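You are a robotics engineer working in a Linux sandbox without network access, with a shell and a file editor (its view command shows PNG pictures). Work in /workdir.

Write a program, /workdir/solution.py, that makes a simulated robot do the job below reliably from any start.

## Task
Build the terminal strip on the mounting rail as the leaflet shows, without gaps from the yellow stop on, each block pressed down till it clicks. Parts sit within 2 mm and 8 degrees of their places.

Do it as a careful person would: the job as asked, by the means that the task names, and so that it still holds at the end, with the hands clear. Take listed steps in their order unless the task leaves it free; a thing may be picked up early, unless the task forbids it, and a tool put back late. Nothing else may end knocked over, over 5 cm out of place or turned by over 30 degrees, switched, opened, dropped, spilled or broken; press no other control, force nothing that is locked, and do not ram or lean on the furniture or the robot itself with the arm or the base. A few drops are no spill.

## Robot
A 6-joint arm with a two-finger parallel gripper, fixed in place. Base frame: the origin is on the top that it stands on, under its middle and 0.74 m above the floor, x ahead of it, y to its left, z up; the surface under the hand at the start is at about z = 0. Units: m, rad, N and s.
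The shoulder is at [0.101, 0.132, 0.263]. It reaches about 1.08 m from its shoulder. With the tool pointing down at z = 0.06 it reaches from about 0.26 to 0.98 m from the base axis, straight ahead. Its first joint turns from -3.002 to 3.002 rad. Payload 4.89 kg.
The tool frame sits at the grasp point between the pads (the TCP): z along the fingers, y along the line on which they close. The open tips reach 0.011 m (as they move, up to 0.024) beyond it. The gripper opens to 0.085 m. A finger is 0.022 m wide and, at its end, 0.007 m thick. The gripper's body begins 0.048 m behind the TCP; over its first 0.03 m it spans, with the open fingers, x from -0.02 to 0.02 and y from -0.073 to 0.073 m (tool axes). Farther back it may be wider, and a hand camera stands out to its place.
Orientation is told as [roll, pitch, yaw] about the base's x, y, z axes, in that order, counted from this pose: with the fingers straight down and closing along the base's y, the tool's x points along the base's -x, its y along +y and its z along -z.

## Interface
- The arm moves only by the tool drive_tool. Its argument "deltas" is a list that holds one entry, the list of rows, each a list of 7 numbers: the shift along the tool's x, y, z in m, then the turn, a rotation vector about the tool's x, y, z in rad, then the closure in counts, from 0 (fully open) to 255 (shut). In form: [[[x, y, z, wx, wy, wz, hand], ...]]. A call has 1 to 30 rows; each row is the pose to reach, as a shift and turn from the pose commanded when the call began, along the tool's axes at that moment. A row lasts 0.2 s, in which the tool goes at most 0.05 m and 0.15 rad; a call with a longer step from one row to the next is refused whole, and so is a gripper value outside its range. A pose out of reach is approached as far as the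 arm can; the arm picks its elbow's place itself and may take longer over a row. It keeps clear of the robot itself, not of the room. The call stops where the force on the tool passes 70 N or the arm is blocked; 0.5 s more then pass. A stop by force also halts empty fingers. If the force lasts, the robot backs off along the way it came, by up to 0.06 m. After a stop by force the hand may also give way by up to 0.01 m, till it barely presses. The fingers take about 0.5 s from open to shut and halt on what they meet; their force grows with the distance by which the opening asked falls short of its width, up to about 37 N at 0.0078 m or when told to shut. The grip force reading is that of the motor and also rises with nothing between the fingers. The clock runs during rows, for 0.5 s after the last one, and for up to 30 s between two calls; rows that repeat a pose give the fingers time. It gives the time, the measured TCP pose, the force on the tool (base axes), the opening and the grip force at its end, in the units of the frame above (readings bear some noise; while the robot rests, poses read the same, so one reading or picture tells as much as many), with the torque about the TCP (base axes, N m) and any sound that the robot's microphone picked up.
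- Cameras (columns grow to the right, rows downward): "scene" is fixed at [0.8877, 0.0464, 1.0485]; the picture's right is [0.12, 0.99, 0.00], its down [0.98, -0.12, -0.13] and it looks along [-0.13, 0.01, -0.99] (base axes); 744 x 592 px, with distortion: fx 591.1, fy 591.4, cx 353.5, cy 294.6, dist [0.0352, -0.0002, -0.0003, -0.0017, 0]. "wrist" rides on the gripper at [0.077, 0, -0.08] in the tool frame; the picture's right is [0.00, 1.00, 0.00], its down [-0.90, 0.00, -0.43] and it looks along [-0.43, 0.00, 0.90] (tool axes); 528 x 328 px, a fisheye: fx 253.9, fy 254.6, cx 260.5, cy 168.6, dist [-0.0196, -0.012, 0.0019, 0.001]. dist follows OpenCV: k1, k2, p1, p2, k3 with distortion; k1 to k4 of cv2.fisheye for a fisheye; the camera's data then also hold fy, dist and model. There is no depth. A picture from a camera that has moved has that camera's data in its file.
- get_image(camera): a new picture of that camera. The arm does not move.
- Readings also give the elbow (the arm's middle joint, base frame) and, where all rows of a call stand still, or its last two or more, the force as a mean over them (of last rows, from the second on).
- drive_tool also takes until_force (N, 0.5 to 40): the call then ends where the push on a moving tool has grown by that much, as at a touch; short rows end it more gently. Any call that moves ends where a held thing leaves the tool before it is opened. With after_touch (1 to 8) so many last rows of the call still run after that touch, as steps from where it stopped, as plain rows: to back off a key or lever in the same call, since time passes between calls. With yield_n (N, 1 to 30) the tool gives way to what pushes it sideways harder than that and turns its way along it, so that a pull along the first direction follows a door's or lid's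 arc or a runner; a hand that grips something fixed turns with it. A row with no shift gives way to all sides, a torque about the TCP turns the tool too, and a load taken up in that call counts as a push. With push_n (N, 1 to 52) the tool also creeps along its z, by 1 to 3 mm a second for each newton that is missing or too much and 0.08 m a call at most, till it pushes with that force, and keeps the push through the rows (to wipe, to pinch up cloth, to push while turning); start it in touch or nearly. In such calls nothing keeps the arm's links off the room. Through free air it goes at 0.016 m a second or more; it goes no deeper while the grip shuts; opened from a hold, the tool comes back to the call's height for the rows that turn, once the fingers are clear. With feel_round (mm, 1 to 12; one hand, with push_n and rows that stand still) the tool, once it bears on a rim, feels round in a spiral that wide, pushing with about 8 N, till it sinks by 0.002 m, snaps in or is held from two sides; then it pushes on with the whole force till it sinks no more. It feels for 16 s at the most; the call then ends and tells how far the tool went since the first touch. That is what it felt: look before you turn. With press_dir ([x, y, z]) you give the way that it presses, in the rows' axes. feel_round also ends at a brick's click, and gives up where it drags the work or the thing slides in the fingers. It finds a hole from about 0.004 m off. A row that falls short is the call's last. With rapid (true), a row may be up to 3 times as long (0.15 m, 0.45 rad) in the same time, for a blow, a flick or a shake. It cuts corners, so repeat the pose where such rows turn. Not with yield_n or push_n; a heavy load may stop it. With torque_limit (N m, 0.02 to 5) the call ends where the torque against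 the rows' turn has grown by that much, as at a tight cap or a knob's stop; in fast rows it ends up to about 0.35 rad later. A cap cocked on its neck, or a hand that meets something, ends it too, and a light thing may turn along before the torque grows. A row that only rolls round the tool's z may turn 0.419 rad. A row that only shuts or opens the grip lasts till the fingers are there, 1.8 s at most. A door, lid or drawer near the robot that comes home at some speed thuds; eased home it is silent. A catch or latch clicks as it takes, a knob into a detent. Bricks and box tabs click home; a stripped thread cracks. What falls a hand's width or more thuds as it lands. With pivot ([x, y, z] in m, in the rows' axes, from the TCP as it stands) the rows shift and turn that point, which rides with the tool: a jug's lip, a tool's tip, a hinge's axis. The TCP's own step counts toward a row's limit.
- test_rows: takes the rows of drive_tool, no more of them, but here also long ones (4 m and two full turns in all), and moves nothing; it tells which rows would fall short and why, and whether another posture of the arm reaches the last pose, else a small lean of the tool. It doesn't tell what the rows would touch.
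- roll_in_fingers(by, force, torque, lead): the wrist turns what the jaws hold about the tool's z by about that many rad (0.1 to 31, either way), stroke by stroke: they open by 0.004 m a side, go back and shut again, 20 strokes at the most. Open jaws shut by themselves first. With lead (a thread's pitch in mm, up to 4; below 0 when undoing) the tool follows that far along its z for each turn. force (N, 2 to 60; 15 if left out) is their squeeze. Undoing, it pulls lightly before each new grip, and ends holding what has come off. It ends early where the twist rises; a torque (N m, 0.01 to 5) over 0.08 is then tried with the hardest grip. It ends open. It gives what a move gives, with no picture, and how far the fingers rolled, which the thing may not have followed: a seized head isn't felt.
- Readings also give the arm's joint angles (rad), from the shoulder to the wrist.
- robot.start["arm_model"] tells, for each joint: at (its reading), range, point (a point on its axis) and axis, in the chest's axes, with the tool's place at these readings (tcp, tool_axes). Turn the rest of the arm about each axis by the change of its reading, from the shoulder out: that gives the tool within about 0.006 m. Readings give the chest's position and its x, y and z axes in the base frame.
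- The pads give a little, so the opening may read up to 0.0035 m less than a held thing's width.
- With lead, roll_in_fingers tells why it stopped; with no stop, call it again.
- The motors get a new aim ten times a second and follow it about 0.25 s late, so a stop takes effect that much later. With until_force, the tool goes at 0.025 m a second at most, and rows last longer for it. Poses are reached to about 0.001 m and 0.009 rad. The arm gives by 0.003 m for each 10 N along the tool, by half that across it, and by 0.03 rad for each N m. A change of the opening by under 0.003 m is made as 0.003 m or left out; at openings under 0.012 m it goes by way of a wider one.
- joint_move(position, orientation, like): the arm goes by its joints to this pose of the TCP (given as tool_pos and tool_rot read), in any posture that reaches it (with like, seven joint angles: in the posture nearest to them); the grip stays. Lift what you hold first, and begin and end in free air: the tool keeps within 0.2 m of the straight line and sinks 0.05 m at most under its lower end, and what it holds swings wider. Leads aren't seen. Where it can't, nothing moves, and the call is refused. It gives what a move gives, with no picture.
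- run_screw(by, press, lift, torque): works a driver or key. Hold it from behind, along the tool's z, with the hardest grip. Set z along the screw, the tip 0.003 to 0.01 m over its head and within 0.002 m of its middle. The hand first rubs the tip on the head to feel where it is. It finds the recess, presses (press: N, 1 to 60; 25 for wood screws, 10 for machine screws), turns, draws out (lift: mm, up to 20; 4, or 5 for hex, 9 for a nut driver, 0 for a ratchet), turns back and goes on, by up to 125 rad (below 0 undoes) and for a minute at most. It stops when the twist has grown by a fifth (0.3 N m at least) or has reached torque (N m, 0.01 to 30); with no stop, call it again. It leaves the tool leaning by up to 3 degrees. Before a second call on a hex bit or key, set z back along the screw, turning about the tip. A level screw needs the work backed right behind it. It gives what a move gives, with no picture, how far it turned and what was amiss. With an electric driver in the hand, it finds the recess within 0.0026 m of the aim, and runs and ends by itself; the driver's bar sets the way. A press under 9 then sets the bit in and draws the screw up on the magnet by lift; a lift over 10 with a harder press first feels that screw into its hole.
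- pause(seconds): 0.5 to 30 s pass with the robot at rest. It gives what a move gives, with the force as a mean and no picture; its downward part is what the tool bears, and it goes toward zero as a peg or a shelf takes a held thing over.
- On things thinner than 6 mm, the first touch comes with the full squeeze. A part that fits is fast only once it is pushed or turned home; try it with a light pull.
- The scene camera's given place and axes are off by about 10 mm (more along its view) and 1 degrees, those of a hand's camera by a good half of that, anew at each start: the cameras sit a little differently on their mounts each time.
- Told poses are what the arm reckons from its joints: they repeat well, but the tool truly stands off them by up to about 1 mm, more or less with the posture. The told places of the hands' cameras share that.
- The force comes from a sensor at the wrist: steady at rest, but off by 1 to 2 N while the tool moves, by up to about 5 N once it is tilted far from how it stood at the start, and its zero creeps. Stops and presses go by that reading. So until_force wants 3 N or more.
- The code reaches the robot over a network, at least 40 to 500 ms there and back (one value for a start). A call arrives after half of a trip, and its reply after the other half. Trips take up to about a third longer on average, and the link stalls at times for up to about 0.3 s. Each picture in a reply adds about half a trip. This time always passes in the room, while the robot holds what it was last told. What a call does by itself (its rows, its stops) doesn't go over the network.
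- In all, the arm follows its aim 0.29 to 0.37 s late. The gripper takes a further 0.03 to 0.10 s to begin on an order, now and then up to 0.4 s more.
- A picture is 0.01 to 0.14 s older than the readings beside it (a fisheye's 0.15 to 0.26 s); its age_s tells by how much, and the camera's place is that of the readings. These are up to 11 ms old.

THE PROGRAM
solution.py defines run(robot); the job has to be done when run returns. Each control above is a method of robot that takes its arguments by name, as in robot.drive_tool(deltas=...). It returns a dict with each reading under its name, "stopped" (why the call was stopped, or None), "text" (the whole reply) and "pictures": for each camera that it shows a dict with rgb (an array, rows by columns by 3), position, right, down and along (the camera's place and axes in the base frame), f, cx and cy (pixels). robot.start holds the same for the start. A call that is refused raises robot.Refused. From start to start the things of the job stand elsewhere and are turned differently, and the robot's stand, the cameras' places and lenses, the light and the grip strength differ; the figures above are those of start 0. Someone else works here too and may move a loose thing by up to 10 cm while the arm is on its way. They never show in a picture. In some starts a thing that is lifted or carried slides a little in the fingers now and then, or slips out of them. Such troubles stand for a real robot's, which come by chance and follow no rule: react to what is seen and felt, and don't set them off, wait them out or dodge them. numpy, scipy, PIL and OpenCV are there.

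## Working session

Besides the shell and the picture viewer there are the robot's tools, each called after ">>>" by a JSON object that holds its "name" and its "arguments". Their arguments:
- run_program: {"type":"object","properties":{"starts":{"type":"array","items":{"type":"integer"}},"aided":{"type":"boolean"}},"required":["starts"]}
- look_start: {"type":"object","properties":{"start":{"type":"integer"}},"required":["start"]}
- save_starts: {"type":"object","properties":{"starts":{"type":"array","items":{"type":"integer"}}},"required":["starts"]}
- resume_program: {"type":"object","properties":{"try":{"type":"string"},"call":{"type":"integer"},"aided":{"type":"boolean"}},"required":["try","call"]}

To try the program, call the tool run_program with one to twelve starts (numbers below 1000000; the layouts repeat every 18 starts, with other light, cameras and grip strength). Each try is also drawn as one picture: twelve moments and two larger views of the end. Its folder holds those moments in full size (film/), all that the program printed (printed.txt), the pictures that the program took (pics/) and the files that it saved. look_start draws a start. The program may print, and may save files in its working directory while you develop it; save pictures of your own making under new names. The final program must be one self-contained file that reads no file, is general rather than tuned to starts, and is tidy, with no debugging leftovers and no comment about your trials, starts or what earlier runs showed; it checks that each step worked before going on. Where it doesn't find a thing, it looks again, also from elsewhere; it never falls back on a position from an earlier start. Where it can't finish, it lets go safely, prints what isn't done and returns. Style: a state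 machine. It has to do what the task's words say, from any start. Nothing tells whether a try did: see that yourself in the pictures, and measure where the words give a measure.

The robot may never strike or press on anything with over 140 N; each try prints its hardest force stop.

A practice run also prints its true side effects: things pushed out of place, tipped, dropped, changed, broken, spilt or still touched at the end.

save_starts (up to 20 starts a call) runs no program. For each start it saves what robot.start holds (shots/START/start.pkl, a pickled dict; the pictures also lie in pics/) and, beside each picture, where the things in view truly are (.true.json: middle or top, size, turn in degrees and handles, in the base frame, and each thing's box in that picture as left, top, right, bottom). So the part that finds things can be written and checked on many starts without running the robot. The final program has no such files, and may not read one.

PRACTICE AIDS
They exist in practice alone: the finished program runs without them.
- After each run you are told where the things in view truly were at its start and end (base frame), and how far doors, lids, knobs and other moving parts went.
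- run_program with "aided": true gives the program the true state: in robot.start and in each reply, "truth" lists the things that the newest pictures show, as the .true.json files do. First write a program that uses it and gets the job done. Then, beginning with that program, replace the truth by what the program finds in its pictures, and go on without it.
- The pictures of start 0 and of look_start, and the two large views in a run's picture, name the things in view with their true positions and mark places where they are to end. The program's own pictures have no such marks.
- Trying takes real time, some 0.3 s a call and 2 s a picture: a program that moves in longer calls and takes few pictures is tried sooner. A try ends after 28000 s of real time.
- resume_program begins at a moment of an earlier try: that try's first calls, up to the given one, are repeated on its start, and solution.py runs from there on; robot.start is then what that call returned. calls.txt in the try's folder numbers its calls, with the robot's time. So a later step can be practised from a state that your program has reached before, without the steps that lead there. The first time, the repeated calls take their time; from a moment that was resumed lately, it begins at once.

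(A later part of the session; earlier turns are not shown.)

```bash
cd /workdir && cat src/00_head.py src/10_geom.py src/20_shapes.py
```

```text
import contextlib
import functools
import itertools
import math
from collections import Counter, namedtuple

import cv2
import numpy as np
from scipy.spatial.transform import Rotation

# ---------------------------------------------------------------- geometry

MM = 1e-3
UP = np.array([0.0, 0.0, 1.0])
TOOL_DOWN = np.diag([-1.0, 1.0, -1.0])
SIDE_LIGHT = np.array([0.6, 0.57, 0.5])     # on upright faces, compared with level ones


def pose(rot=None, at=(0.0, 0.0, 0.0)):
    T = np.eye(4)
    if rot is not None:
        T[:3, :3] = rot
    T[:3, 3] = at
    return T


def shift(x=0.0, y=0.0, z=0.0):
    return pose(None, (x, y, z))


def turn(x=0.0, y=0.0, z=0.0):
    """The pose that turns by this rotation vector."""
    return pose(cv2.Rodrigues(np.array([x, y, z], float))[0])


def inv(T):
    return pose(T[:3, :3].T, -T[:3, :3].T @ T[:3, 3])


def carry(T, points):
    return np.asarray(points, float) @ T[:3, :3].T + T[:3, 3]


def rotvec(rot):
    return Rotation.from_matrix(rot[:3, :3]).as_rotvec()


def unit(v):
    return v / (np.linalg.norm(v, axis=-1, keepdims=True) + 1e-12)


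def heading(T):
    return math.atan2(T[1, 0], T[0, 0])


def wrap(angle):
    return (angle + math.pi) % (2 * math.pi) - math.pi


def moved(T, by):
    """T shifted in the base frame."""
    return pose(T[:3, :3], T[:3, 3] + by)


def nudged(T, twist):
    """T shifted and turned about its own origin, both along the base's axes."""
    return pose(turn(*twist[3:])[:3, :3] @ T[:3, :3], T[:3, 3] + twist[:3])


def between(A, B, share):
    rot = A[:3, :3] @ turn(*(share * rotvec(inv(A) @ B)))[:3, :3]
    return pose(rot, A[:3, 3] + share * (B[:3, 3] - A[:3, 3]))


def apart(A, B):
    """Distance and angle between two poses."""
    return np.linalg.norm(A[:3, 3] - B[:3, 3]), np.linalg.norm(rotvec(inv(A) @ B))


# A convex solid; frame holds the axes along which a box fits it best.
Piece = namedtuple("Piece", "corners planes edges paint frame")
Boxes = namedtuple("Boxes", "centres axes halves")


def prism(axis, low, high, outline, paint):
    """A convex outline (mm, over the other two axes) drawn out along an axis."""
    n = len(outline)
    others = [a for a in range(3) if a != axis]
    corners = np.zeros((2 * n, 3))
    corners[:, others] = np.tile(outline, (2, 1))
    corners[:, axis] = [low] * n + [high] * n
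    corners *= MM
    along = np.eye(3)[axis]
    middle = corners.mean(0)
    planes = []
    faces = [(-along, 0), (along, n)]
    faces += [(unit(np.cross(corners[(i + 1) % n] - corners[i], along)), i) for i in range(n)]
    for normal, i in faces:
        normal = normal if normal @ (corners[i] - middle) > 0 else -normal
        planes.append([*normal, normal @ corners[i]])
    edges = [e for i in range(n) for e in ((i, (i + 1) % n), (n + i, n + (i + 1) % n), (i, n + i))]
    return Piece(corners, np.array(planes), edges, paint, np.eye(3))


def box(xs, ys, zs, paint):
    """A box in mm; a single number stands for plus and minus that much."""
    (x0, x1), (y0, y1), (z0, z1) = (sorted(s) if np.ndim(s) else (-s, s) for s in (xs, ys, zs))
    return prism(2, z0, z1, [(x0, y0), (x1, y0), (x1, y1), (x0, y1)], paint)


def slab(half_x, side, paint):
    """A plate across x whose outline is this (y, z) side and its mirror image."""
    return prism(0, -half_x, half_x, side + [(-y, z) for y, z in side[::-1]], paint)


def disc(x, y, z, radius, paint):
    ring = [(x + radius * math.cos(a), y + radius * math.sin(a)) for a in np.arange(8) * math.pi / 4]
    return prism(2, z - 0.5, z + 0.1, ring, paint)


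def turned(piece, T):
    rot = T[:3, :3]
    planes = np.c_[piece.planes[:, :3] @ rot.T, piece.planes[:, 3]]
    return Piece(piece.corners @ rot.T, planes, piece.edges, piece.paint, rot @ piece.frame)


def rod(radius, zs, paint):
    """An eight-sided rod along z, made of four boxes."""
    return [turned(box(radius, radius * math.tan(math.pi / 8), zs, paint), turn(z=k * math.pi / 4)) for k in range(4)]


class Shape:
    """A rigid thing made of convex pieces, with points spread along their edges."""

    SIDES = 10

    def __init__(self, pieces, spacing=1.5 * MM):
        self.pieces = pieces
        self.planes = np.zeros((len(pieces), self.SIDES, 4))
        self.planes[..., 3] = 1.0
        for row, piece in zip(self.planes, pieces):
            row[:len(piece.planes)] = piece.planes
        self.colours = np.array([PAINTS[p.paint] for p in pieces], float)
        self.lows = np.array([p.corners.min(0) for p in pieces])
        self.highs = np.array([p.corners.max(0) for p in pieces])
        self.low, self.high = self.lows.min(0), self.highs.max(0)
        self.middle = (self.low + self.high) / 2
        self.radius = np.linalg.norm(self.high - self.middle)
        self.corners = np.vstack([p.corners for p in pieces])
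        spans = [(p.frame, p.corners @ p.frame) for p in pieces]
        self.boxes = Boxes(np.array([frame @ (c.min(0) + c.max(0)) / 2 for frame, c in spans]),
                           np.array([frame.T for frame, _ in spans]),
                           np.array([np.ptp(c, axis=0) / 2 for _, c in spans]))
        ends = [(p.corners[i], p.corners[j]) for p in pieces for i, j in p.edges]
        counts = [int(np.linalg.norm(b - a) / spacing) for a, b in ends]
        self.points = np.vstack([a + np.outer((np.arange(n) + 1) / (n + 1), b - a)
                                 for (a, b), n in zip(ends, counts)])
        self.tangents = np.repeat([unit(b - a) for a, b in ends], counts, 0)
        self.edge_of = np.repeat(np.arange(len(ends)), counts)

    def inside(self, points):
        """Whether each point lies in each piece."""
        return (np.einsum("pfk,nk->npf", self.planes[..., :3], points) <= self.planes[..., 3] + 1e-9).all(2)

    def cast(self, eye, rays):
        """Distance, piece and face at which each ray first meets the shape."""
        far = np.full(len(rays), np.inf)
        piece = np.zeros(len(rays), int)
        face = np.zeros(len(rays), int)
        to_middles = (self.lows + self.highs) / 2 - eye
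        radii = np.linalg.norm(self.highs - self.lows, axis=1) / 2
        near = (rays @ to_middles.T) ** 2 > (to_middles ** 2).sum(1) - radii ** 2
        for k in np.flatnonzero(near.any(0)):
            rows = np.flatnonzero(near[:, k])
            planes = self.pieces[k].planes
            slope = rays[rows] @ planes[:, :3].T
            slope[np.abs(slope) < 1e-12] = 1e-12
            t = (planes[:, 3] - planes[:, :3] @ eye) / slope
            entries = np.where(slope < 0, t, -np.inf)
            entry = entries.max(1)
            hit = (entry < np.where(slope > 0, t, np.inf).min(1)) & (entry > 0) & (entry < far[rows] - 1e-7)
            rows = rows[hit]
            far[rows], piece[rows], face[rows] = entry[hit], k, entries[hit].argmax(1)
        return far, piece, face


class Thing:
    """A shape at a pose. The margin is the room left round it because that pose is uncertain."""

    def __init__(self, kind, shape, T, margin=0.0):
        self.kind, self.shape, self.T, self.margin = kind, shape, T, margin

    @property
    def middle(self):
        return carry(self.T, self.shape.middle)


Hits = namedtuple("Hits", "far thing piece normal colour")


def cast(things, eye, rays):
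    """What each ray from the eye meets first; thing -1 is the table."""
    n = len(rays)
    far = np.where(rays[:, 2] < -1e-6, (eye[2] + 0.003) / np.maximum(-rays[:, 2], 1e-6), 10.0)
    hits = Hits(far, np.full(n, -1), np.zeros(n, int), np.tile(UP, (n, 1)),
                np.tile(np.array(PAINTS["table"], float), (n, 1)))
    for k, thing in enumerate(things):
        to = thing.middle - eye
        rows = np.flatnonzero((rays @ to) ** 2 > to @ to - thing.shape.radius ** 2)
        if len(rows):
            rot = thing.T[:3, :3]
            t, piece, face = thing.shape.cast((eye - thing.T[:3, 3]) @ rot, rays[rows] @ rot)
            first = t < far[rows]
            rows, piece = rows[first], piece[first]
            far[rows], hits.thing[rows], hits.piece[rows] = t[first], k, piece
            hits.normal[rows] = thing.shape.planes[piece, face[first], :3] @ rot.T
            hits.colour[rows] = thing.shape.colours[piece]
    return hits


def shaded(hits):
    """The colours to expect at these hits under light from above."""
    return hits.colour * (SIDE_LIGHT + (1 - SIDE_LIGHT) * hits.normal[:, 2:])


def boxes_of(things):
    return joined([(carry(t.T, t.shape.boxes.centres), t.shape.boxes.axes @ t.T[:3, :3].T,
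                    t.shape.boxes.halves + t.margin) for t in things])


def joined(groups):
    return Boxes(*(np.concatenate(column) for column in zip(*groups)))


def gaps_between(a, b, shifts, enough=0.02):
    """The least distance between two sets of boxes (below 0 where they overlap) for each shift of the first."""
    reach_a, reach_b = (np.einsum("nij,ni->nj", np.abs(s.axes), s.halves) for s in (a, b))
    offsets = b.centres[None] - a.centres[:, None]
    astray = np.abs(offsets - (shifts.max(0) + shifts.min(0)) / 2) - np.ptp(shifts, axis=0) / 2
    i, j = np.nonzero((astray - reach_a[:, None] - reach_b[None]).max(2) < enough)
    if len(i) == 0:
        return np.full(len(shifts), enough)
    crossed = np.cross(a.axes[i][:, :, None], b.axes[j][:, None]).reshape(-1, 9, 3)
    lines = np.concatenate([a.axes[i], b.axes[j], unit(crossed)], 1)
    spread = sum((np.abs(lines @ s.axes[k].transpose(0, 2, 1)) * s.halves[k][:, None]).sum(2)
                 for s, k in ((a, i), (b, j)))
    spread[:, 6:][np.linalg.norm(crossed, axis=2) < 1e-6] = np.inf
    gaps = np.abs(lines @ offsets[i, j][..., None] - lines @ shifts.T) - spread[..., None]
    return np.minimum(enough, gaps.max(1).min(0))


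def gap_between(a, b, enough=0.02):
    return gaps_between(a, b, np.zeros((1, 3)), enough)[0]

# ------------------------------------------------- the things of the job (mm)

PAINTS = {
    "table": (200, 184, 152), "tray": (214, 203, 178), "board": (90, 122, 100),
    "riser": (55, 95, 72), "steel": (215, 212, 203), "slot": (45, 55, 45),
    "label": (215, 210, 201), "yellow": (235, 205, 40), "grey": (150, 148, 145),
    "red": (215, 56, 47), "blue": (50, 95, 180), "green": (70, 160, 55),
    "black": (50, 48, 48), "orange": (240, 120, 42), "white": (231, 227, 217),
    "hole": (30, 28, 28), "pin": (205, 198, 180), "hand": (35, 33, 28),
    "paper": (215, 205, 182), "ink": (50, 65, 45), "print": (150, 150, 125),
}
PLATE_TOP = 8.0         # top of the board and of the trays
STOP_FACE = -63.5       # where the strip begins, along the board
FOOT_HEIGHT = 21.8      # height of a clicked block's feet
PLUG_DEPTH = 13.1       # how far a jumper or marker goes into its slot
PITCH_PLAY = 0.2        # a block takes this much more rail than its thickness


def board_pieces():
    pieces = [box(115, 42, (0, PLATE_TOP), "board"), box(95, 13.5, (PLATE_TOP, 20), "riser"),
              box(95, 13.5, (20, 21.4), "steel"), box((-79.4, STOP_FACE), 19.5, (25.5, 43.5), "yellow"),
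              box((-93.2, -23.1), (-39.1, -28.9), (7, 8.2), "label")]
    for s in (1, -1):
        pieces += [box(95, (s * 12, s * 13.5), (21.4, 26), "steel"),
                   box(95, (s * 12, s * 17.5), (26, 27.5), "steel")]
    for x in range(-50, 76, 25):
        pieces.append(box((x - 7.5, min(x + 7.5, 78)), 3, (21, 21.5), "slot"))
    return pieces


def feet(half_x, half_y, paint):
    return [box(half_x, (s * 17.8, s * half_y), (0, 6), paint) for s in (1, -1)]


def terminal_pieces(paint):
    tag = "yellow" if paint == "green" else "white"
    pieces = [box(5.9, 28, (6, 33.5), paint), box(5.9, 14.2, (33.5, 49), paint),
              box(2.6, 4, (48, 49.05), "hole")] + feet(5.9, 24, paint)
    for s in (1, -1):
        pieces += [box(4.3, (s * 5.8, s * 12.2), (48, 49.1), tag), disc(0, s * 22.2, 33.5, 4.2, "hole")]
        if paint == "green":
            pieces += [box(6, (s * 4, s * 23), (11, 27.5), tag)]
    return pieces


def end_stop_pieces():
    return [slab(4.9, [(25, 6), (25, 20), (20, 28)], "black"),
            box(4.9, 14, (28, 44), "black")] + feet(4.9, 24, "black")


def partition_pieces():
    return [box(1.9, 28, (6, 36), "orange"),
            slab(1.9, [(17, 36), (17, 53), (13, 58)], "orange")] + feet(1.9, 24, "orange")


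def jumper_pieces():
    pins = [box((s * 4.4, s * 7.8), 2.8, (0, 13.7), "pin") for s in (1, -1)]
    return [box(10.9, 3.9, (13.7, 28), "red")] + pins


def marker_pieces(paint):
    return [box(4.5, 19, (13.2, 29), paint), slab(2, [(3.4, 0), (5.3, 1.8), (5.3, 13.2)], paint)]


# A grip site: the part's axis along which the jaws close, the width there, the two faces' extent
# (low and high, over the other two axes) and the middle between them. A part's first site is its handiest.
Site = namedtuple("Site", "axis width low high middle", defaults=[0])
Kind = namedtuple("Kind", "shape paint sites stands", defaults=[True])


def terminal_kind(paint):
    return Kind(Shape(terminal_pieces(paint)), paint,
                [Site(1, 28.4, (-5.9, 33.5), (5.9, 49)), Site(1, 56, (-5.9, 6), (5.9, 33.5)),
                 Site(0, 11.8, (-14.2, 6), (14.2, 49)), Site(2, 43, (-5.9, -14.2), (5.9, 14.2), 27.5)])


def marker_kind(paint):
    return Kind(Shape(marker_pieces(paint), MM), paint,
                [Site(0, 9, (-19, 13.2), (19, 29)), Site(1, 38, (-4.5, 13.2), (4.5, 29)),
                 Site(2, 29, (-2, -3.4), (2, 3.4), 14.5)])


KINDS = {
    "grey terminal": terminal_kind("grey"),
    "red terminal": terminal_kind("red"),
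    "blue terminal": terminal_kind("blue"),
    "earth terminal": terminal_kind("green"),
    "end stop": Kind(Shape(end_stop_pieces()), "black",
                     [Site(1, 28, (-4.9, 28), (4.9, 44)), Site(1, 50, (-4.9, 6), (4.9, 20)),
                      Site(0, 9.8, (-14, 6), (14, 44)), Site(2, 38, (-4.9, -14), (4.9, 14), 25)]),
    "partition plate": Kind(Shape(partition_pieces()), "orange",
                            [Site(1, 34, (-1.9, 36), (1.9, 53)), Site(1, 56, (-1.9, 6), (1.9, 36)),
                             Site(0, 3.8, (-15, 6), (15, 58)), Site(2, 52, (-1.9, -13), (1.9, 13), 32)],
                            stands=False),
    "jumper": Kind(Shape(jumper_pieces(), MM), "red",
                   [Site(1, 7.8, (-10.9, 13.7), (10.9, 28)), Site(0, 21.8, (-3.9, 13.7), (3.9, 28)),
                    Site(2, 28, (-7.8, -2.8), (7.8, 2.8), 14)]),
    "white marker": marker_kind("white"),
    "yellow marker": marker_kind("yellow"),
}

# The blocks' slots in the two trays: x, y and what the slot is made for.
TRAY_SLOTS = {
    "first tray": [(-66, 48, "end stop"), (-22, 48, "earth terminal"), (22, 48, "grey terminal"),
                   (66, 48, "blue terminal"), (-22, -48, "grey terminal"), (22, -48, "red terminal")],
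    "second tray": [(-66, 48, "red terminal"), (-22, 48, "grey terminal"), (22, 48, "blue terminal"),
                    (66, 48, "earth terminal"), (-22, -48, "partition plate"), (22, -48, "end stop")],
}


def thickness(kind):
    return round(2 * KINDS[kind].shape.high[0] / MM)


def tray_pieces(name):
    pieces = [box(91.5, 87.5, (0, PLATE_TOP), "tray")]
    for x, y, kind in TRAY_SLOTS[name]:
        half = thickness(kind) / 2
        pieces += [box((x + s * (half + 0.4), x + s * (half + 3.3)), (y - 22, y + 22), (PLATE_TOP, 19.4), "tray")
                   for s in (1, -1)]
    side = 66 if name == "first tray" else -66
    for x, outer, inner in ((side, (5.2, 8.4), (2.4, 5.6)), (-side, (11.1, 6.5), (8.3, 3.6))):
        for (dx, dy), zs, paint in ((outer, (PLATE_TOP, 24.3), "tray"), (inner, (24, 24.4), "hole")):
            pieces.append(box((x - dx, x + dx), (-48 - dy, -48 + dy), zs, paint))
    return pieces


def leaflet_pieces():
    """The leaning sheet on its foot; the origin is on its lower edge."""
    def picture(outline, paint, depth=(0, 0.5)):
        return turned(prism(2, *depth, outline, paint), turn(math.radians(60)))

    pieces = [picture([(-202, 0), (-202, 306), (220, 306), (220, 0)], "paper", (-3, 0)),
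              box((-202, 220), (3, 155), (0, 3), "paper"),
              picture([(-199, 226), (-182, 245), (-106, 226), (-116, 207)], "ink"),
              picture([(-91, 41), (-71, 69), (0, 76), (45, 40), (31, 11)], "ink"),
              picture([(62, 20), (62, 70), (200, 70), (200, 20)], "ink"),
              picture([(-199, 279), (-199, 297), (28, 297), (28, 279)], "print")]
    for u, v in ((-41, 200), (57, 200), (157, 210), (-155, 115), (-53, 115), (42, 115), (145, 115), (-152, 28)):
        pieces.append(picture([(u - 42, v - 5), (u - 30, v + 17), (u + 42, v), (u + 32, v - 18)], "print"))
    return pieces


FIXTURES = {
    "board": Shape(board_pieces(), 2.5 * MM),
    "first tray": Shape(tray_pieces("first tray"), 2.5 * MM),
    "second tray": Shape(tray_pieces("second tray"), 2.5 * MM),
    "leaflet": Shape(leaflet_pieces(), 20 * MM),
}

# The leaflet's steps 2 to 7, from the yellow stop on.
STRIP = ["end stop", "grey terminal", "grey terminal", "grey terminal", "earth terminal",
         "partition plate", "red terminal", "red terminal", "blue terminal", "blue terminal",
         "earth terminal", "end stop"]
# Its steps 8 and 9: a plug, and the blocks of the strip that take it.
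PLUGS = [("jumper", (6, 7)), ("jumper", (8, 9)), ("white marker", (0,)), ("yellow marker", (11,))]

Seat = namedtuple("Seat", "kind T hosts")


def leaflet_seats():
    """Every part's place in the board's frame, in the order of the leaflet."""
    seats, x = [], STOP_FACE
    for kind in STRIP:
        pitch = thickness(kind) + PITCH_PLAY
        seats.append(Seat(kind, shift((x + pitch / 2) * MM, 0, FOOT_HEIGHT * MM), ()))
        x += pitch
    for kind, hosts in PLUGS:
        host_top = FOOT_HEIGHT * MM + KINDS[STRIP[hosts[0]]].shape.high[2]
        x = np.mean([seats[h].T[0, 3] for h in hosts])
        seats.append(Seat(kind, shift(x, 0, host_top - PLUG_DEPTH * MM), hosts))
    return seats


SEATS = leaflet_seats()


def stocked(name, T):
    """A fixture at this pose, with the blocks that its slots are made for."""
    blocks = [Thing(kind, KINDS[kind].shape, T @ shift(x * MM, y * MM, PLATE_TOP * MM))
              for x, y, kind in TRAY_SLOTS.get(name, [])]
    return [Thing(name, FIXTURES[name], T)] + blocks
```

```bash
cd /workdir && cat src/50_grips.py
```

```text
# ------------------------------------------------------------ choosing a grip

PAD_HALF_WIDTH, PAD_LENGTH = 11, 37.5
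DEPTHS = (2.5, 4, 5.5, 7, 8.5, 10, 11.5, 13, 15, 18, 22)
SIDESTEPS = (0, 2, -2, 4, -4, 5.5, -5.5, 7, -7, 9, -9, 12, -12)
STEEPEST = math.radians(62)     # the tool's lean from the upright
LEAST_GAP, GOOD_GAP = 0.8 * MM, 2.5 * MM
PLAYS = ((12, 0.0), (7, 0.3))   # mm by which the jaws open wider than the part, and the cost
RELEASE_PLAY = 7                # mm by which the jaws open to let go
AWKWARD = 8.5                   # a plan that costs more is taken only if nothing else is left
SHUT = 1                        # mm; the opening for pushing a part
SHOVE_STEP = 2 * MM
CARRY_HEIGHT = 0.095            # of the lowest point of hand and load

# Grips that differ only in where the pads sit: the tool's axes and the TCPs, in the part's frame.
Family = namedtuple("Family", "width rot tcps costs")
Plan = namedtuple("Plan", "thing hold width opening target cost")
Shove = namedtuple("Shove", "tool way")


@functools.lru_cache(maxsize=None)
def families_of(kind):
    """Every way to grip the part. Pads that cover much of it, close to its axis, cost least."""
    own = KINDS[kind].shape.boxes
    families = []
    for site, angle in itertools.product(KINDS[kind].sites, np.radians(np.arange(0, 360, 15))):
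        y = np.eye(3)[site.axis]
        plane = np.delete(np.eye(3), site.axis, 0)
        z = np.array([math.sin(angle), math.cos(angle)]) @ plane
        x = np.cross(y, z)
        cells = np.meshgrid(*(np.arange(low + 0.25, high, 0.5) for low, high in zip(site.low, site.high)))
        face = np.stack(cells, -1).reshape(-1, 2) @ plane
        tips, sides = np.array(list(itertools.product(DEPTHS, SIDESTEPS))).T
        tips, sides = tips + (face @ z).min(), sides + (face @ x).mean()
        covered = (np.abs(face @ x - sides[:, None]) < PAD_HALF_WIDTH) & (face @ z < tips[:, None])
        areas = 0.25 * covered.sum(1)
        off_axis = np.linalg.norm(covered @ face[:, :2], axis=1) / (covered.sum(1) + 1)
        tcps = (np.outer(tips - fingertip(site.width), z) + np.outer(sides, x) + site.middle * y) * MM
        costs = 16 / np.sqrt(areas + 1) + 0.1 * off_axis + 0.01 * np.abs(sides - (face @ x).mean())
        costs += 0 if site is KINDS[kind].sites[0] else 1
        for sign in (1, -1):
            rot = np.c_[sign * x, sign * y, z]
            hand = boxes_of(hand_things(pose(rot), site.width + 2.4, site.width + 12))
            good = (areas > 7) & (gaps_between(hand, own, tcps, 2 * MM) > 1.1 * MM)
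            if good.any():
                families.append(Family(site.width, rot, tcps[good], costs[good]))
    return families


def lean_of(rot):
    return math.acos(np.clip(-rot[2, 2], -1, 1))


def raised(T, narrow, load=None, least=0.03):
    """T lifted till the hand and its load are at the height for carrying, and by so much at least."""
    things = hand_things(T, narrow) + ([Thing(load.kind, load.shape, T @ load.T)] if load else [])
    lowest = min(carry(t.T, t.shape.corners)[:, 2].min() for t in things)
    return moved(T, UP * max(least, CARRY_HEIGHT - lowest))


def access_costs(family, T, obstacles, play):
    """What it costs each grip of the family to come straight down on the part at T; inf where it cannot."""
    rot, tcps = T[:3, :3] @ family.rot, carry(T, family.tcps)
    middle = pose(rot, tcps.mean(0))
    if lean_of(rot) > STEEPEST or not in_reach(middle) or not in_reach(moved(middle, 0.08 * UP)):
        return np.full(len(tcps), np.inf)
    hand = boxes_of(hand_things(pose(rot), family.width, family.width + play))
    gaps = gaps_between(hand, obstacles, tcps, GOOD_GAP)
    for height in (0.01, 0.025, 0.05):
        rows = gaps > LEAST_GAP
        if rows.any():
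            gaps[rows] = np.minimum(gaps[rows], gaps_between(hand, obstacles, tcps[rows] + height * UP, GOOD_GAP))
    return np.where(gaps > LEAST_GAP, 1.6 * lean_of(rot) + 0.8 * (1 - gaps / GOOD_GAP), np.inf)


def reachable(T, obstacles, narrow, wide, load):
    """Whether the whole arm has room at T and above it, and a way to move straight between the two."""
    above = raised(T, narrow, load)
    return all(in_reach(P) and clearance(P, obstacles, narrow, wide, enough=2 * MM) > 0.5 * MM for P in (T, above)) \
        and abs(posture(T).angles[3] - posture(above).angles[3]) < 1


def plan_move(thing, targets, others):
    """The cheapest grip that takes the part from where it is to one of the (pose, cost) targets, or None."""
    obstacles = obstacles_of(others)
    options = []
    for family in families_of(thing.kind):
        taking = np.array([family.costs + extra + access_costs(family, thing.T, obstacles, play) for play, extra in PLAYS])
        if np.isfinite(taking).any():
            for target, cost in targets:
                start, end = (posture(T @ pose(family.rot)).angles for T in (thing.T, target))
                total = cost + taking + 1.5 * access_costs(family, target, obstacles, RELEASE_PLAY)
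                total += 0.03 * np.abs(end - start).sum()
                p, k = np.unravel_index(total.argmin(), total.shape)
                options.append((total[p, k], family, k, PLAYS[p][0], target))
    for cost, family, k, play, target in sorted(options, key=lambda o: o[0]):
        if not np.isfinite(cost):
            break
        hold = inv(pose(family.rot, family.tcps[k]))
        load = Thing(thing.kind, thing.shape, hold)
        if reachable(thing.T @ inv(hold), obstacles, family.width, family.width + play, load) \
                and reachable(target @ inv(hold), obstacles, family.width, family.width + RELEASE_PLAY, load):
            return Plan(thing, hold, family.width, family.width + play, target, cost)
    return None


def seat_targets(T):
    """A part fits its seat either way round."""
    return [(T, 0.0), (T @ turn(0, 0, math.pi), 0.0)]


def table_targets(kind, up, spots):
    """Poses that rest the part on these spots of the table, with this direction of its own pointing up."""
    shape = KINDS[kind].shape
    right = pose(Rotation.align_vectors([UP], [up])[0].as_matrix()) @ shift(*-shape.middle)
    rest = shift(z=-carry(right, shape.corners)[:, 2].min()) @ right
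    return [(shift(*spot) @ turn(0, 0, yaw) @ rest, 0.3 * k)
            for k, spot in enumerate(spots) for yaw in np.radians(np.arange(0, 360, 45))]


def plan_setting_down(thing, spots, others):
    """A move that stands the part on a free spot, or failing that lays it low where it can be stood up from."""
    plan = plan_move(thing, table_targets(thing.kind, UP, spots), others) if KINDS[thing.kind].stands else None
    if plan and plan.cost < AWKWARD:
        return plan
    sides = [np.array(up, float) for up in ((1, 0, 0), (-1, 0, 0), (0, 1, 0), (0, -1, 0))]
    sides = [up for up in sides[:4 if KINDS[thing.kind].stands else 2] if up @ thing.T[2, :3] > -0.5]
    for spot in spots:
        targets = []
        for T in (T for up in sides for T, _ in table_targets(thing.kind, up, [spot])):
            lying = Thing(thing.kind, thing.shape, T)
            onward = plan_move(lying, table_targets(thing.kind, UP, [spot]), others)
            if onward and (plan is None or onward.cost < plan.cost - 1):
                targets.append((T, onward.cost + 100 * lying.middle[2]))
        laying = plan_move(thing, targets, others)
        if laying or plan:
            return laying or plan
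    return plan_move(thing, [target for up in sides for target in table_targets(thing.kind, up, spots)], others)


def resting_place(load, width, spots, others):
    """A pose on a free spot in which the part can be stood as it is held, or None."""
    obstacles = obstacles_of(others)
    return next((T for T, _ in table_targets(load.kind, UP, spots)
                 if reachable(T @ inv(load.T), obstacles, width, width + RELEASE_PLAY, load)), None)


def plan_shove(thing, spot, others):
    """How to push a part a long way with shut jaws, towards the spot if possible; or None."""
    own, obstacles = boxes_of([thing]), obstacles_of(others)
    ways = np.array([turn(z=angle)[:3, 0] for angle in np.radians(np.arange(0, 360, 15))])
    steps = np.arange(-35, 21) * SHOVE_STEP

    def runs(boxes, against, least):
        """For each way and step: for how many steps from there on the boxes keep this gap."""
        gaps = gaps_between(boxes, against, (ways[:, None] * steps[:, None]).reshape(-1, 3), 3 * MM)
        free = gaps.reshape(len(ways), -1) > least
        return np.stack([free[:, k:].cumprod(1).sum(1) for k in range(len(steps))], 1)

    part_runs = runs(own, obstacles, min(0, gap_between(own, obstacles)) - 3 * MM)[:, 35]
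    top = carry(thing.T, thing.shape.corners)[:, 2].max()
    options = []
    for lean, yaw, roll, height in itertools.product((0, 0.35, 0.7), range(0, 360, 30), (0, 45, 90, 135, 180, 270),
                                                     (thing.middle[2], top - 2.5 * MM)):
        rot = (turn(z=math.radians(yaw)) @ turn(y=lean) @ pose(TOOL_DOWN) @ turn(z=math.radians(roll)))[:3, :3]
        ends = finger_shape(SHUT, SHUT).corners @ rot.T
        tool = pose(rot, (*thing.middle[:2], height) - ends[ends[:, 2] < ends[:, 2].min() + MM].mean(0))
        if in_reach(tool):
            hand = boxes_of(hand_things(tool, SHUT))
            firsts = runs(hand, own, GOOD_GAP)[:, 0] - 1
            lengths = np.minimum(runs(hand, obstacles, LEAST_GAP)[range(len(ways)), firsts] - 1, part_runs) * SHOVE_STEP
            options += [(length + 0.008 * way @ unit(spot - thing.middle) - 0.01 * lean - 0.5 * height,
                         moved(tool, steps[first] * way), length * way)
                        for way, first, length in zip(ways, firsts, lengths) if first >= 0 and length > 8 * MM]
    all_round = joined([own, obstacles])
    for _, tool, way in sorted(options, key=lambda option: -option[0]):
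        if all(reachable(moved(tool, rise * UP), all_round, SHUT, SHUT, None) for rise in (0, 0.01, 0.025)) \
                and reachable(moved(tool, way), obstacles, SHUT, SHUT, None):
            return Shove(tool, way)
    return None
```

```bash
cd /workdir && cat src/70_job.py
```

```text
# ---------------------------------------------------------- the state machine

GUARD = 7.0             # N; a push that ends an approach
HARDEST_PUSH = 32.0     # N, for clicking a block in
SIDE_GAP = 4 * MM       # a block comes down this far from its neighbour
UNSEEN_SLIDE = 8 * MM   # a part may have slid this far in the fingers since it was last looked at
MOST_SETBACKS = 20      # with no part added to the strip in between
MOST_TRIES = 3          # to fit a part with one and the same grip


class Job:
    """Each state is a method that does one step, checks it, and returns the next state."""

    def __init__(self, robot):
        self.cell = Cell(robot)
        self.arm = self.cell.arm
        self.plan = None
        self.lost_at = None     # where a missing part was last known to be
        self.searched = False   # since the last setback
        self.searches = 0
        self.setbacks = 0
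        self.tries = 0

    def run(self):
        state = self.sight
        while state:
            print("STATE", state.__name__)
            try:
                state = state()
            except Setback as setback:
                print(f"Setback: {setback}")
                self.setbacks += 1
                self.searched = False
                state = self.recover if self.setbacks <= MOST_SETBACKS else self.give_up

    @property
    def seat(self):
        """The number of the first seat that is still empty."""
        return min(set(range(len(SEATS))) - set(self.cell.built), default=None)

    def seated(self, index):
        """The part as it is to sit in this seat."""
        kind = SEATS[index].kind
        return Thing(kind, KINDS[kind].shape, self.cell.fixtures["board"].T @ SEATS[index].T)

    def at_hand(self):
        """The known loose parts that fit the next seat."""
        return [t for t in self.cell.loose if t.kind == SEATS[self.seat].kind]

    # Finding things

    def sight(self):
        """Finds the board, the trays and the leaflet roughly."""
        cell = self.cell
        for swing in (0.0, 0.9, -1.8):
            cell.park(swing)
            cell.overview = cell.look("scene")
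            cell.sight_fixtures(cell.overview)
            if len(cell.fixtures) == len(FIXTURES):
                return self.measure
        for bearing in (0.0, 0.5, 1.0, -0.5, -1.0):
            cell.sight_fixtures(cell.survey(bearing))
            if len(cell.fixtures) == len(FIXTURES):
                return self.measure
        raise Setback("cannot find the " + ", ".join(sorted(set(FIXTURES) - set(cell.fixtures))))

    def measure(self):
        """Measures the board and the trays from close by, then looks for the small parts."""
        cell = self.cell
        if "board" not in cell.measured:
            cell.measure_board()
            cell.measured.add("board")
        for name in TRAY_SLOTS:
            if name not in cell.measured:
                cell.measure_tray(name)
                cell.measured.add(name)
        cell.align_scene_camera(cell.overview)
        cell.measured.add("leaflet")
        cell.follow_hints(cell.overview, 5)
        return self.choose

    def search(self):
        """Looks for missing parts: where one was lost, then with the scene camera, then all over the table."""
        cell = self.cell
        cell.dismissed.clear()
        if self.lost_at is not None:
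            point, self.lost_at = self.lost_at, None
            with contextlib.suppress(Unreachable):
                view = cell.look_at(point, 0.25)
                if self.plug_shows(self.seat, view):
                    return self.note_seated
                cell.follow_hints(view, 2)
        if cell.missing():
            with contextlib.suppress(Unreachable):
                cell.park((0.0, 0.7, -0.7)[self.searches % 3])
            self.searches += 1
            cell.overview = cell.look("scene")
            cell.follow_hints(cell.overview, 4)
        for point in cell.sweep_points():
            if not self.at_hand():
                with contextlib.suppress(Unreachable):
                    cell.follow_hints(cell.look_at(point, 0.32, 2.4 * self.searches), 1)
        if not self.at_hand():
            raise Setback(f"cannot find the {SEATS[self.seat].kind}")
        self.searched = True
        return self.choose

    def lose(self, part, why):
        """Forgets where the part is, and returns the setback."""
        if part is self.cell.held:
            self.cell.held, self.lost_at = None, carry(self.arm.pose, part.middle) * (1, 1, 0) + 0.03 * UP
        else:
            self.cell.loose.remove(part)
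            self.lost_at = part.middle
        return Setback(why)

    # Deciding what to move

    def plan_for(self, part, ignored=None):
        """The plan that brings the part to the next seat, or else to where it can be taken well; or None."""
        others = [t for t in self.cell.things(without=part) if t is not ignored]
        direct = None
        if part in self.at_hand() and all(t is part for t in self.in_the_way()):
            direct = plan_move(part, seat_targets(self.seated(self.seat).T), others)
        if direct and (direct.cost < AWKWARD or not KINDS[part.kind].stands):
            return direct
        aside = plan_setting_down(part, self.cell.free_spots(), others)
        return aside._replace(cost=aside.cost + AWKWARD) if aside else direct

    def in_the_way(self):
        """Loose parts that lie where the strip is still to grow."""
        to_come = boxes_of([self.seated(k) for k in range(len(SEATS)) if k not in self.cell.built])
        return [t for t in self.cell.loose if gap_between(boxes_of([t]), to_come) < 0.015]

    def blockers(self, part):
        """The loose neighbours, of which any one keeps the hand from this part."""
        near = [t for t in self.cell.loose if t is not part and np.linalg.norm(t.middle - part.middle) < 0.09]
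        return [t for t in near if self.plan_for(part, ignored=t)]

    def choose(self):
        if len(self.cell.measured) < len(FIXTURES):
            return self.sight
        if self.seat is None:
            return self.check_strip
        if not self.at_hand() or (self.cell.missing() and not self.searched):
            return self.search
        parts = self.in_the_way() or self.at_hand()
        plans = list(filter(None, map(self.plan_for, parts))) \
            or list(filter(None, map(self.plan_for, self.blockers(parts[0]))))
        if not plans:
            return self.shove
        self.plan = min(plans, key=lambda plan: plan.cost)
        return self.pick if self.plan.thing is self.cell.just_seen else self.inspect

    def inspect(self):
        """A last look at the part from close by, since it may have been moved."""
        cell, part = self.cell, self.plan.thing
        tool = part.T @ inv(self.plan.hold)
        view = cell.look_at(part.middle, 0.17, heading(tool @ pose(TOOL_DOWN)))
        seen = relocate_part(part, view, cell.things(without=part))
        print("inspect", part.kind, (seen.thing.middle - part.middle) / MM, apart(seen.thing.T, part.T)[1], seen[1:])
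        if not convincing(seen) or np.linalg.norm(seen.thing.middle - part.middle) > 4 * MM:
            raise self.lose(part, f"the {part.kind} is not where it was")
        part.T = seen.thing.T
        self.plan = self.plan_for(part) or self.plan
        return self.pick

    def shove(self):
        """Pushes a part that the jaws cannot get round into the open."""
        cell, arm, part = self.cell, self.arm, (self.in_the_way() or self.at_hand())[0]
        if part is not cell.just_seen:
            raise self.lose(part, f"the {part.kind} is hard to get at")
        plan = plan_shove(part, cell.free_spots()[0], cell.things(without=part))
        if plan is None:
            raise self.lose(part, f"there is no way to take the {part.kind}")
        print("shove", plan.way, lean_of(plan.tool[:3, :3]))
        cell.travel([raised(plan.tool, SHUT)], SHUT)
        if arm.line(plan.tool, step=0.005, until_force=GUARD):
            arm.line(moved(plan.tool, plan.way), step=0.003, until_force=GUARD)
            print("shoved", arm.force - arm.idle_force, arm.pose[:3, 3] - plan.tool[:3, 3])
            part.T = moved(part.T, arm.pose[:3, 3] - plan.tool[:3, 3])
            arm.line(moved(arm.aim, -2 * MM * unit(plan.way)))
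        raise self.lose(part, f"the {part.kind} had to be pushed into the open")

    # Moving it

    def holds(self):
        return -4 < self.arm.width - self.plan.width < 2.5 and self.arm.width > 1

    def check_grip(self):
        if not self.holds():
            raise self.lose(self.cell.held, f"the {self.cell.held.kind} is not between the jaws")

    def pick(self):
        cell, arm, plan = self.cell, self.arm, self.plan
        part, load = plan.thing, Thing(plan.thing.kind, plan.thing.shape, plan.hold)
        tool = part.T @ inv(plan.hold)
        print("plan", part.kind, plan.width, inv(plan.hold)[:3, 3] / MM, lean_of(tool[:3, :3]), lean_of((plan.target @ inv(plan.hold))[:3, :3]), plan.cost, plan.target[:3, 3], plan.target[2, 2])
        cell.travel([raised(tool, plan.opening)], plan.opening)
        if not arm.line(tool, step=0.005, rest=1, until_force=GUARD):
            raise self.lose(part, f"the hand met something on its way down to the {part.kind}")
        x, _, z = (inv(arm.pose) @ part.T)[:3, 3]
        arm.grip(0)
        print("gripped", arm.width, arm.force - arm.idle_force)
        cell.loose.remove(part)
        cell.held, self.tries = Thing(part.kind, part.shape, pose(plan.hold[:3, :3], (x, plan.hold[1, 3], z))), 0
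        self.check_grip()
        lifted = arm.line(moved(tool, 0.02 * UP), step=0.007) and arm.line(raised(tool, plan.width, load))
        self.check_grip()
        if not lifted:
            raise Setback(f"the {part.kind} does not come free")
        return self.carry

    def bound_for_seat(self):
        return apart(self.plan.target, self.seated(self.seat).T)[0] < MM

    def tool_at_target(self):
        return self.plan.target @ inv(self.cell.held.T)

    def carry(self):
        """Brings the part over its place, and looks how far it has slid in the fingers."""
        cell, arm, held = self.cell, self.arm, self.cell.held
        self.tries += 1
        cell.travel([raised(self.tool_at_target(), self.plan.width, held)])
        self.check_grip()
        downs = [held.T[:3, :3] @ -T[2, :3] for T in (self.plan.thing.T, self.plan.target)]
        seen = locate_held(held, cell.look(), arm.pose, cell.things(), unit(sum(downs) * (1, 0, 1)))
        now = inv(arm.pose) @ seen.thing.T
        print("held", held.kind, (carry(now, held.shape.middle) - held.middle) / MM, seen[1:])
        if seen.support > 0.3 and apart(now, held.T)[0] > 2.5 * MM:
            held.T = now
        if not self.bound_for_seat():
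            return self.set_down
        return self.plug_in if SEATS[self.seat].hosts else self.click_in

    def lower(self, T):
        arrived = self.arm.line(T, step=0.005, until_force=GUARD)
        self.check_grip()
        if not arrived:
            raise Setback(f"the {self.cell.held.kind} met something on its way down")

    def sink(self, tool):
        """Lowers the part till it touches; tells how far above this pose the tool is then."""
        self.arm.touch(moved(tool, -4 * MM * UP))
        self.check_grip()
        print("sunk", self.arm.force - self.arm.idle_force, (self.arm.pose[:3, 3] - tool[:3, 3]) / MM, self.arm.clicked)
        return self.arm.pose[2, 3] - tool[2, 3]

    def click_in(self):
        """Lowers a block beside its neighbour, closes the gap, and presses till it clicks."""
        cell, arm, held = self.cell, self.arm, self.cell.held
        along = cell.fixtures["board"].T[:3, 0]
        tool = moved(self.tool_at_target(), (0.3, 1.2, -0.6)[(self.tries - 1) % 3] * MM * along)
        for height, gap in ((0.05, SIDE_GAP), (0.014, SIDE_GAP), (0.014, 0)):
            self.lower(moved(tool, height * UP + gap * along))
        for height in np.arange(self.sink(tool) - 4 * MM, -15 * MM, -2.5 * MM):
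            if arm.clicked or arm.bearing() > HARDEST_PUSH or not arm.line(moved(tool, height * UP), step=0.003):
                break
            print("push", height, arm.force - arm.idle_force, (arm.pose[:3, 3] - tool[:3, 3]) / MM, arm.clicked)
        if not arm.clicked:
            raise Setback(f"the {held.kind} did not click")
        return self.release

    def plug_in(self):
        """Lowers a jumper or marker into its slot, feeling round for it if need be."""
        arm, tool = self.arm, self.tool_at_target()
        self.lower(moved(tool, PLUG_DEPTH * MM * UP + UNSEEN_SLIDE * UP))
        height = self.sink(tool)
        if height > UNSEEN_SLIDE:
            arm.feel_round(2 + self.tries, GUARD)
            print("felt", arm.force - arm.idle_force, (arm.pose[:3, 3] - tool[:3, 3]) / MM)
            tool[:2, 3] = arm.pose[:2, 3]
            height = self.sink(tool)
        if height > UNSEEN_SLIDE:
            raise Setback(f"the {self.cell.held.kind} does not go into its slot")
        arm.line(moved(tool, (height - 3 * MM) * UP), step=0.002)
        print("pressed", arm.force - arm.idle_force, (arm.pose[:3, 3] - tool[:3, 3]) / MM)
        return self.release

    def set_down(self):
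        tool = self.tool_at_target()
        self.arm.line(moved(tool, UNSEEN_SLIDE * UP), step=0.005, until_force=GUARD)
        self.sink(tool)
        return self.release

    def let_go(self):
        """Stops pressing, opens the jaws a little and draws back."""
        arm = self.arm
        if arm.bearing() > 3:
            arm.line(arm.pose, step=0.004)
        arm.grip(max(arm.width, self.plan.width) + RELEASE_PLAY)
        self.cell.held = None
        arm.line(moved(arm.aim, 0.02 * UP), step=0.007)
        arm.line(raised(arm.aim, arm.width), free=True)

    def release(self):
        held = self.cell.held
        self.let_go()
        if not self.bound_for_seat():
            self.cell.loose.append(Thing(held.kind, held.shape, self.plan.target))
            self.setbacks += 1
            return self.choose if self.setbacks <= MOST_SETBACKS else self.give_up
        return self.check_plug if SEATS[self.seat].hosts else self.note_seated

    # Checking

    def plug_shows(self, index, view):
        """Whether this is the seat of a jumper or marker, and the view shows one in it."""
        if not SEATS[index].hosts:
            return False
        plug = self.seated(index)
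        seen = relocate_part(plug, view, self.cell.things(without=self.cell.built.get(index)))
        far, angle = apart(seen.thing.T, plug.T)
        print("plug", index, (seen.thing.middle - plug.middle) / MM, angle, seen[1:])
        return convincing(seen) and far < 2 * MM and angle < math.radians(8)

    def plug_sits(self, index):
        """Looks at a jumper or marker from one side and, if in doubt, from others."""
        plug, yaw = self.seated(index), heading(self.cell.fixtures["board"].T)
        return any(self.plug_shows(index, self.cell.look_at(plug.middle, 0.19, yaw + facing * math.pi))
                   for facing in (0.25, -0.75, 0.75))

    def check_plug(self):
        if not self.plug_sits(self.seat):
            self.lost_at = self.seated(self.seat).middle
            raise Setback(f"the {SEATS[self.seat].kind} is not in its slot")
        return self.note_seated

    def note_seated(self):
        self.cell.built[self.seat], self.setbacks = self.seated(self.seat), 0
        return self.choose

    def check_strip(self):
        """The blocks are locked, but the jumpers and markers could have been knocked out."""
        cell, board = self.cell, self.cell.fixtures["board"]
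        view = cell.look_at(self.seated(len(STRIP)).middle, 0.21, heading(board.T) + 0.5 * math.pi)
        for index in range(len(STRIP), len(SEATS)):
            if not self.plug_shows(index, view) and not self.plug_sits(index):
                self.lost_at = cell.built.pop(index).middle
                raise Setback(f"the {SEATS[index].kind} has left its slot")
        return self.finish

    # Setbacks and ends

    def recover(self):
        """Gets the hand back into free air. A part that will not go in is put aside, to be taken anew."""
        cell, arm = self.cell, self.arm
        if cell.held:
            with contextlib.suppress(Setback):
                self.check_grip()
        if not cell.held and arm.closure == 255:
            arm.grip(max(arm.width, self.plan.width) + RELEASE_PLAY)
        arm.line(raised(arm.aim, arm.width, cell.held, least=0), step=0.01, free=True)
        if not cell.held:
            return self.choose
        if self.tries >= MOST_TRIES:
            self.aim_aside()
        return self.carry

    def aim_aside(self):
        cell = self.cell
        target = resting_place(cell.held, self.plan.width, cell.free_spots(), cell.things())
        if target is not None:
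            self.plan = self.plan._replace(target=target)

    def give_up(self):
        """Puts down what is in the hand, draws back, and tells what is left to do."""
        cell, arm = self.cell, self.arm
        with contextlib.suppress(Setback):
            arm.line(raised(arm.aim, arm.width, cell.held, least=0), step=0.01, free=True)
            if cell.held:
                self.aim_aside()
                cell.travel([raised(self.tool_at_target(), self.plan.width, cell.held)])
                self.set_down()
        with contextlib.suppress(Setback):
            if cell.held:
                arm.touch(moved(arm.aim, -0.1 * UP))
                self.let_go()
            cell.park()
        left = [seat.kind for k, seat in enumerate(SEATS) if k not in cell.built]
        print("Not done. Still to be fitted: " + (", ".join(left) or "nothing, but the last check failed") + ".")

    def finish(self):
        with contextlib.suppress(Setback):
            self.cell.park()
        print("The terminal strip is built.")


def run(robot):
    Job(robot).run()
```

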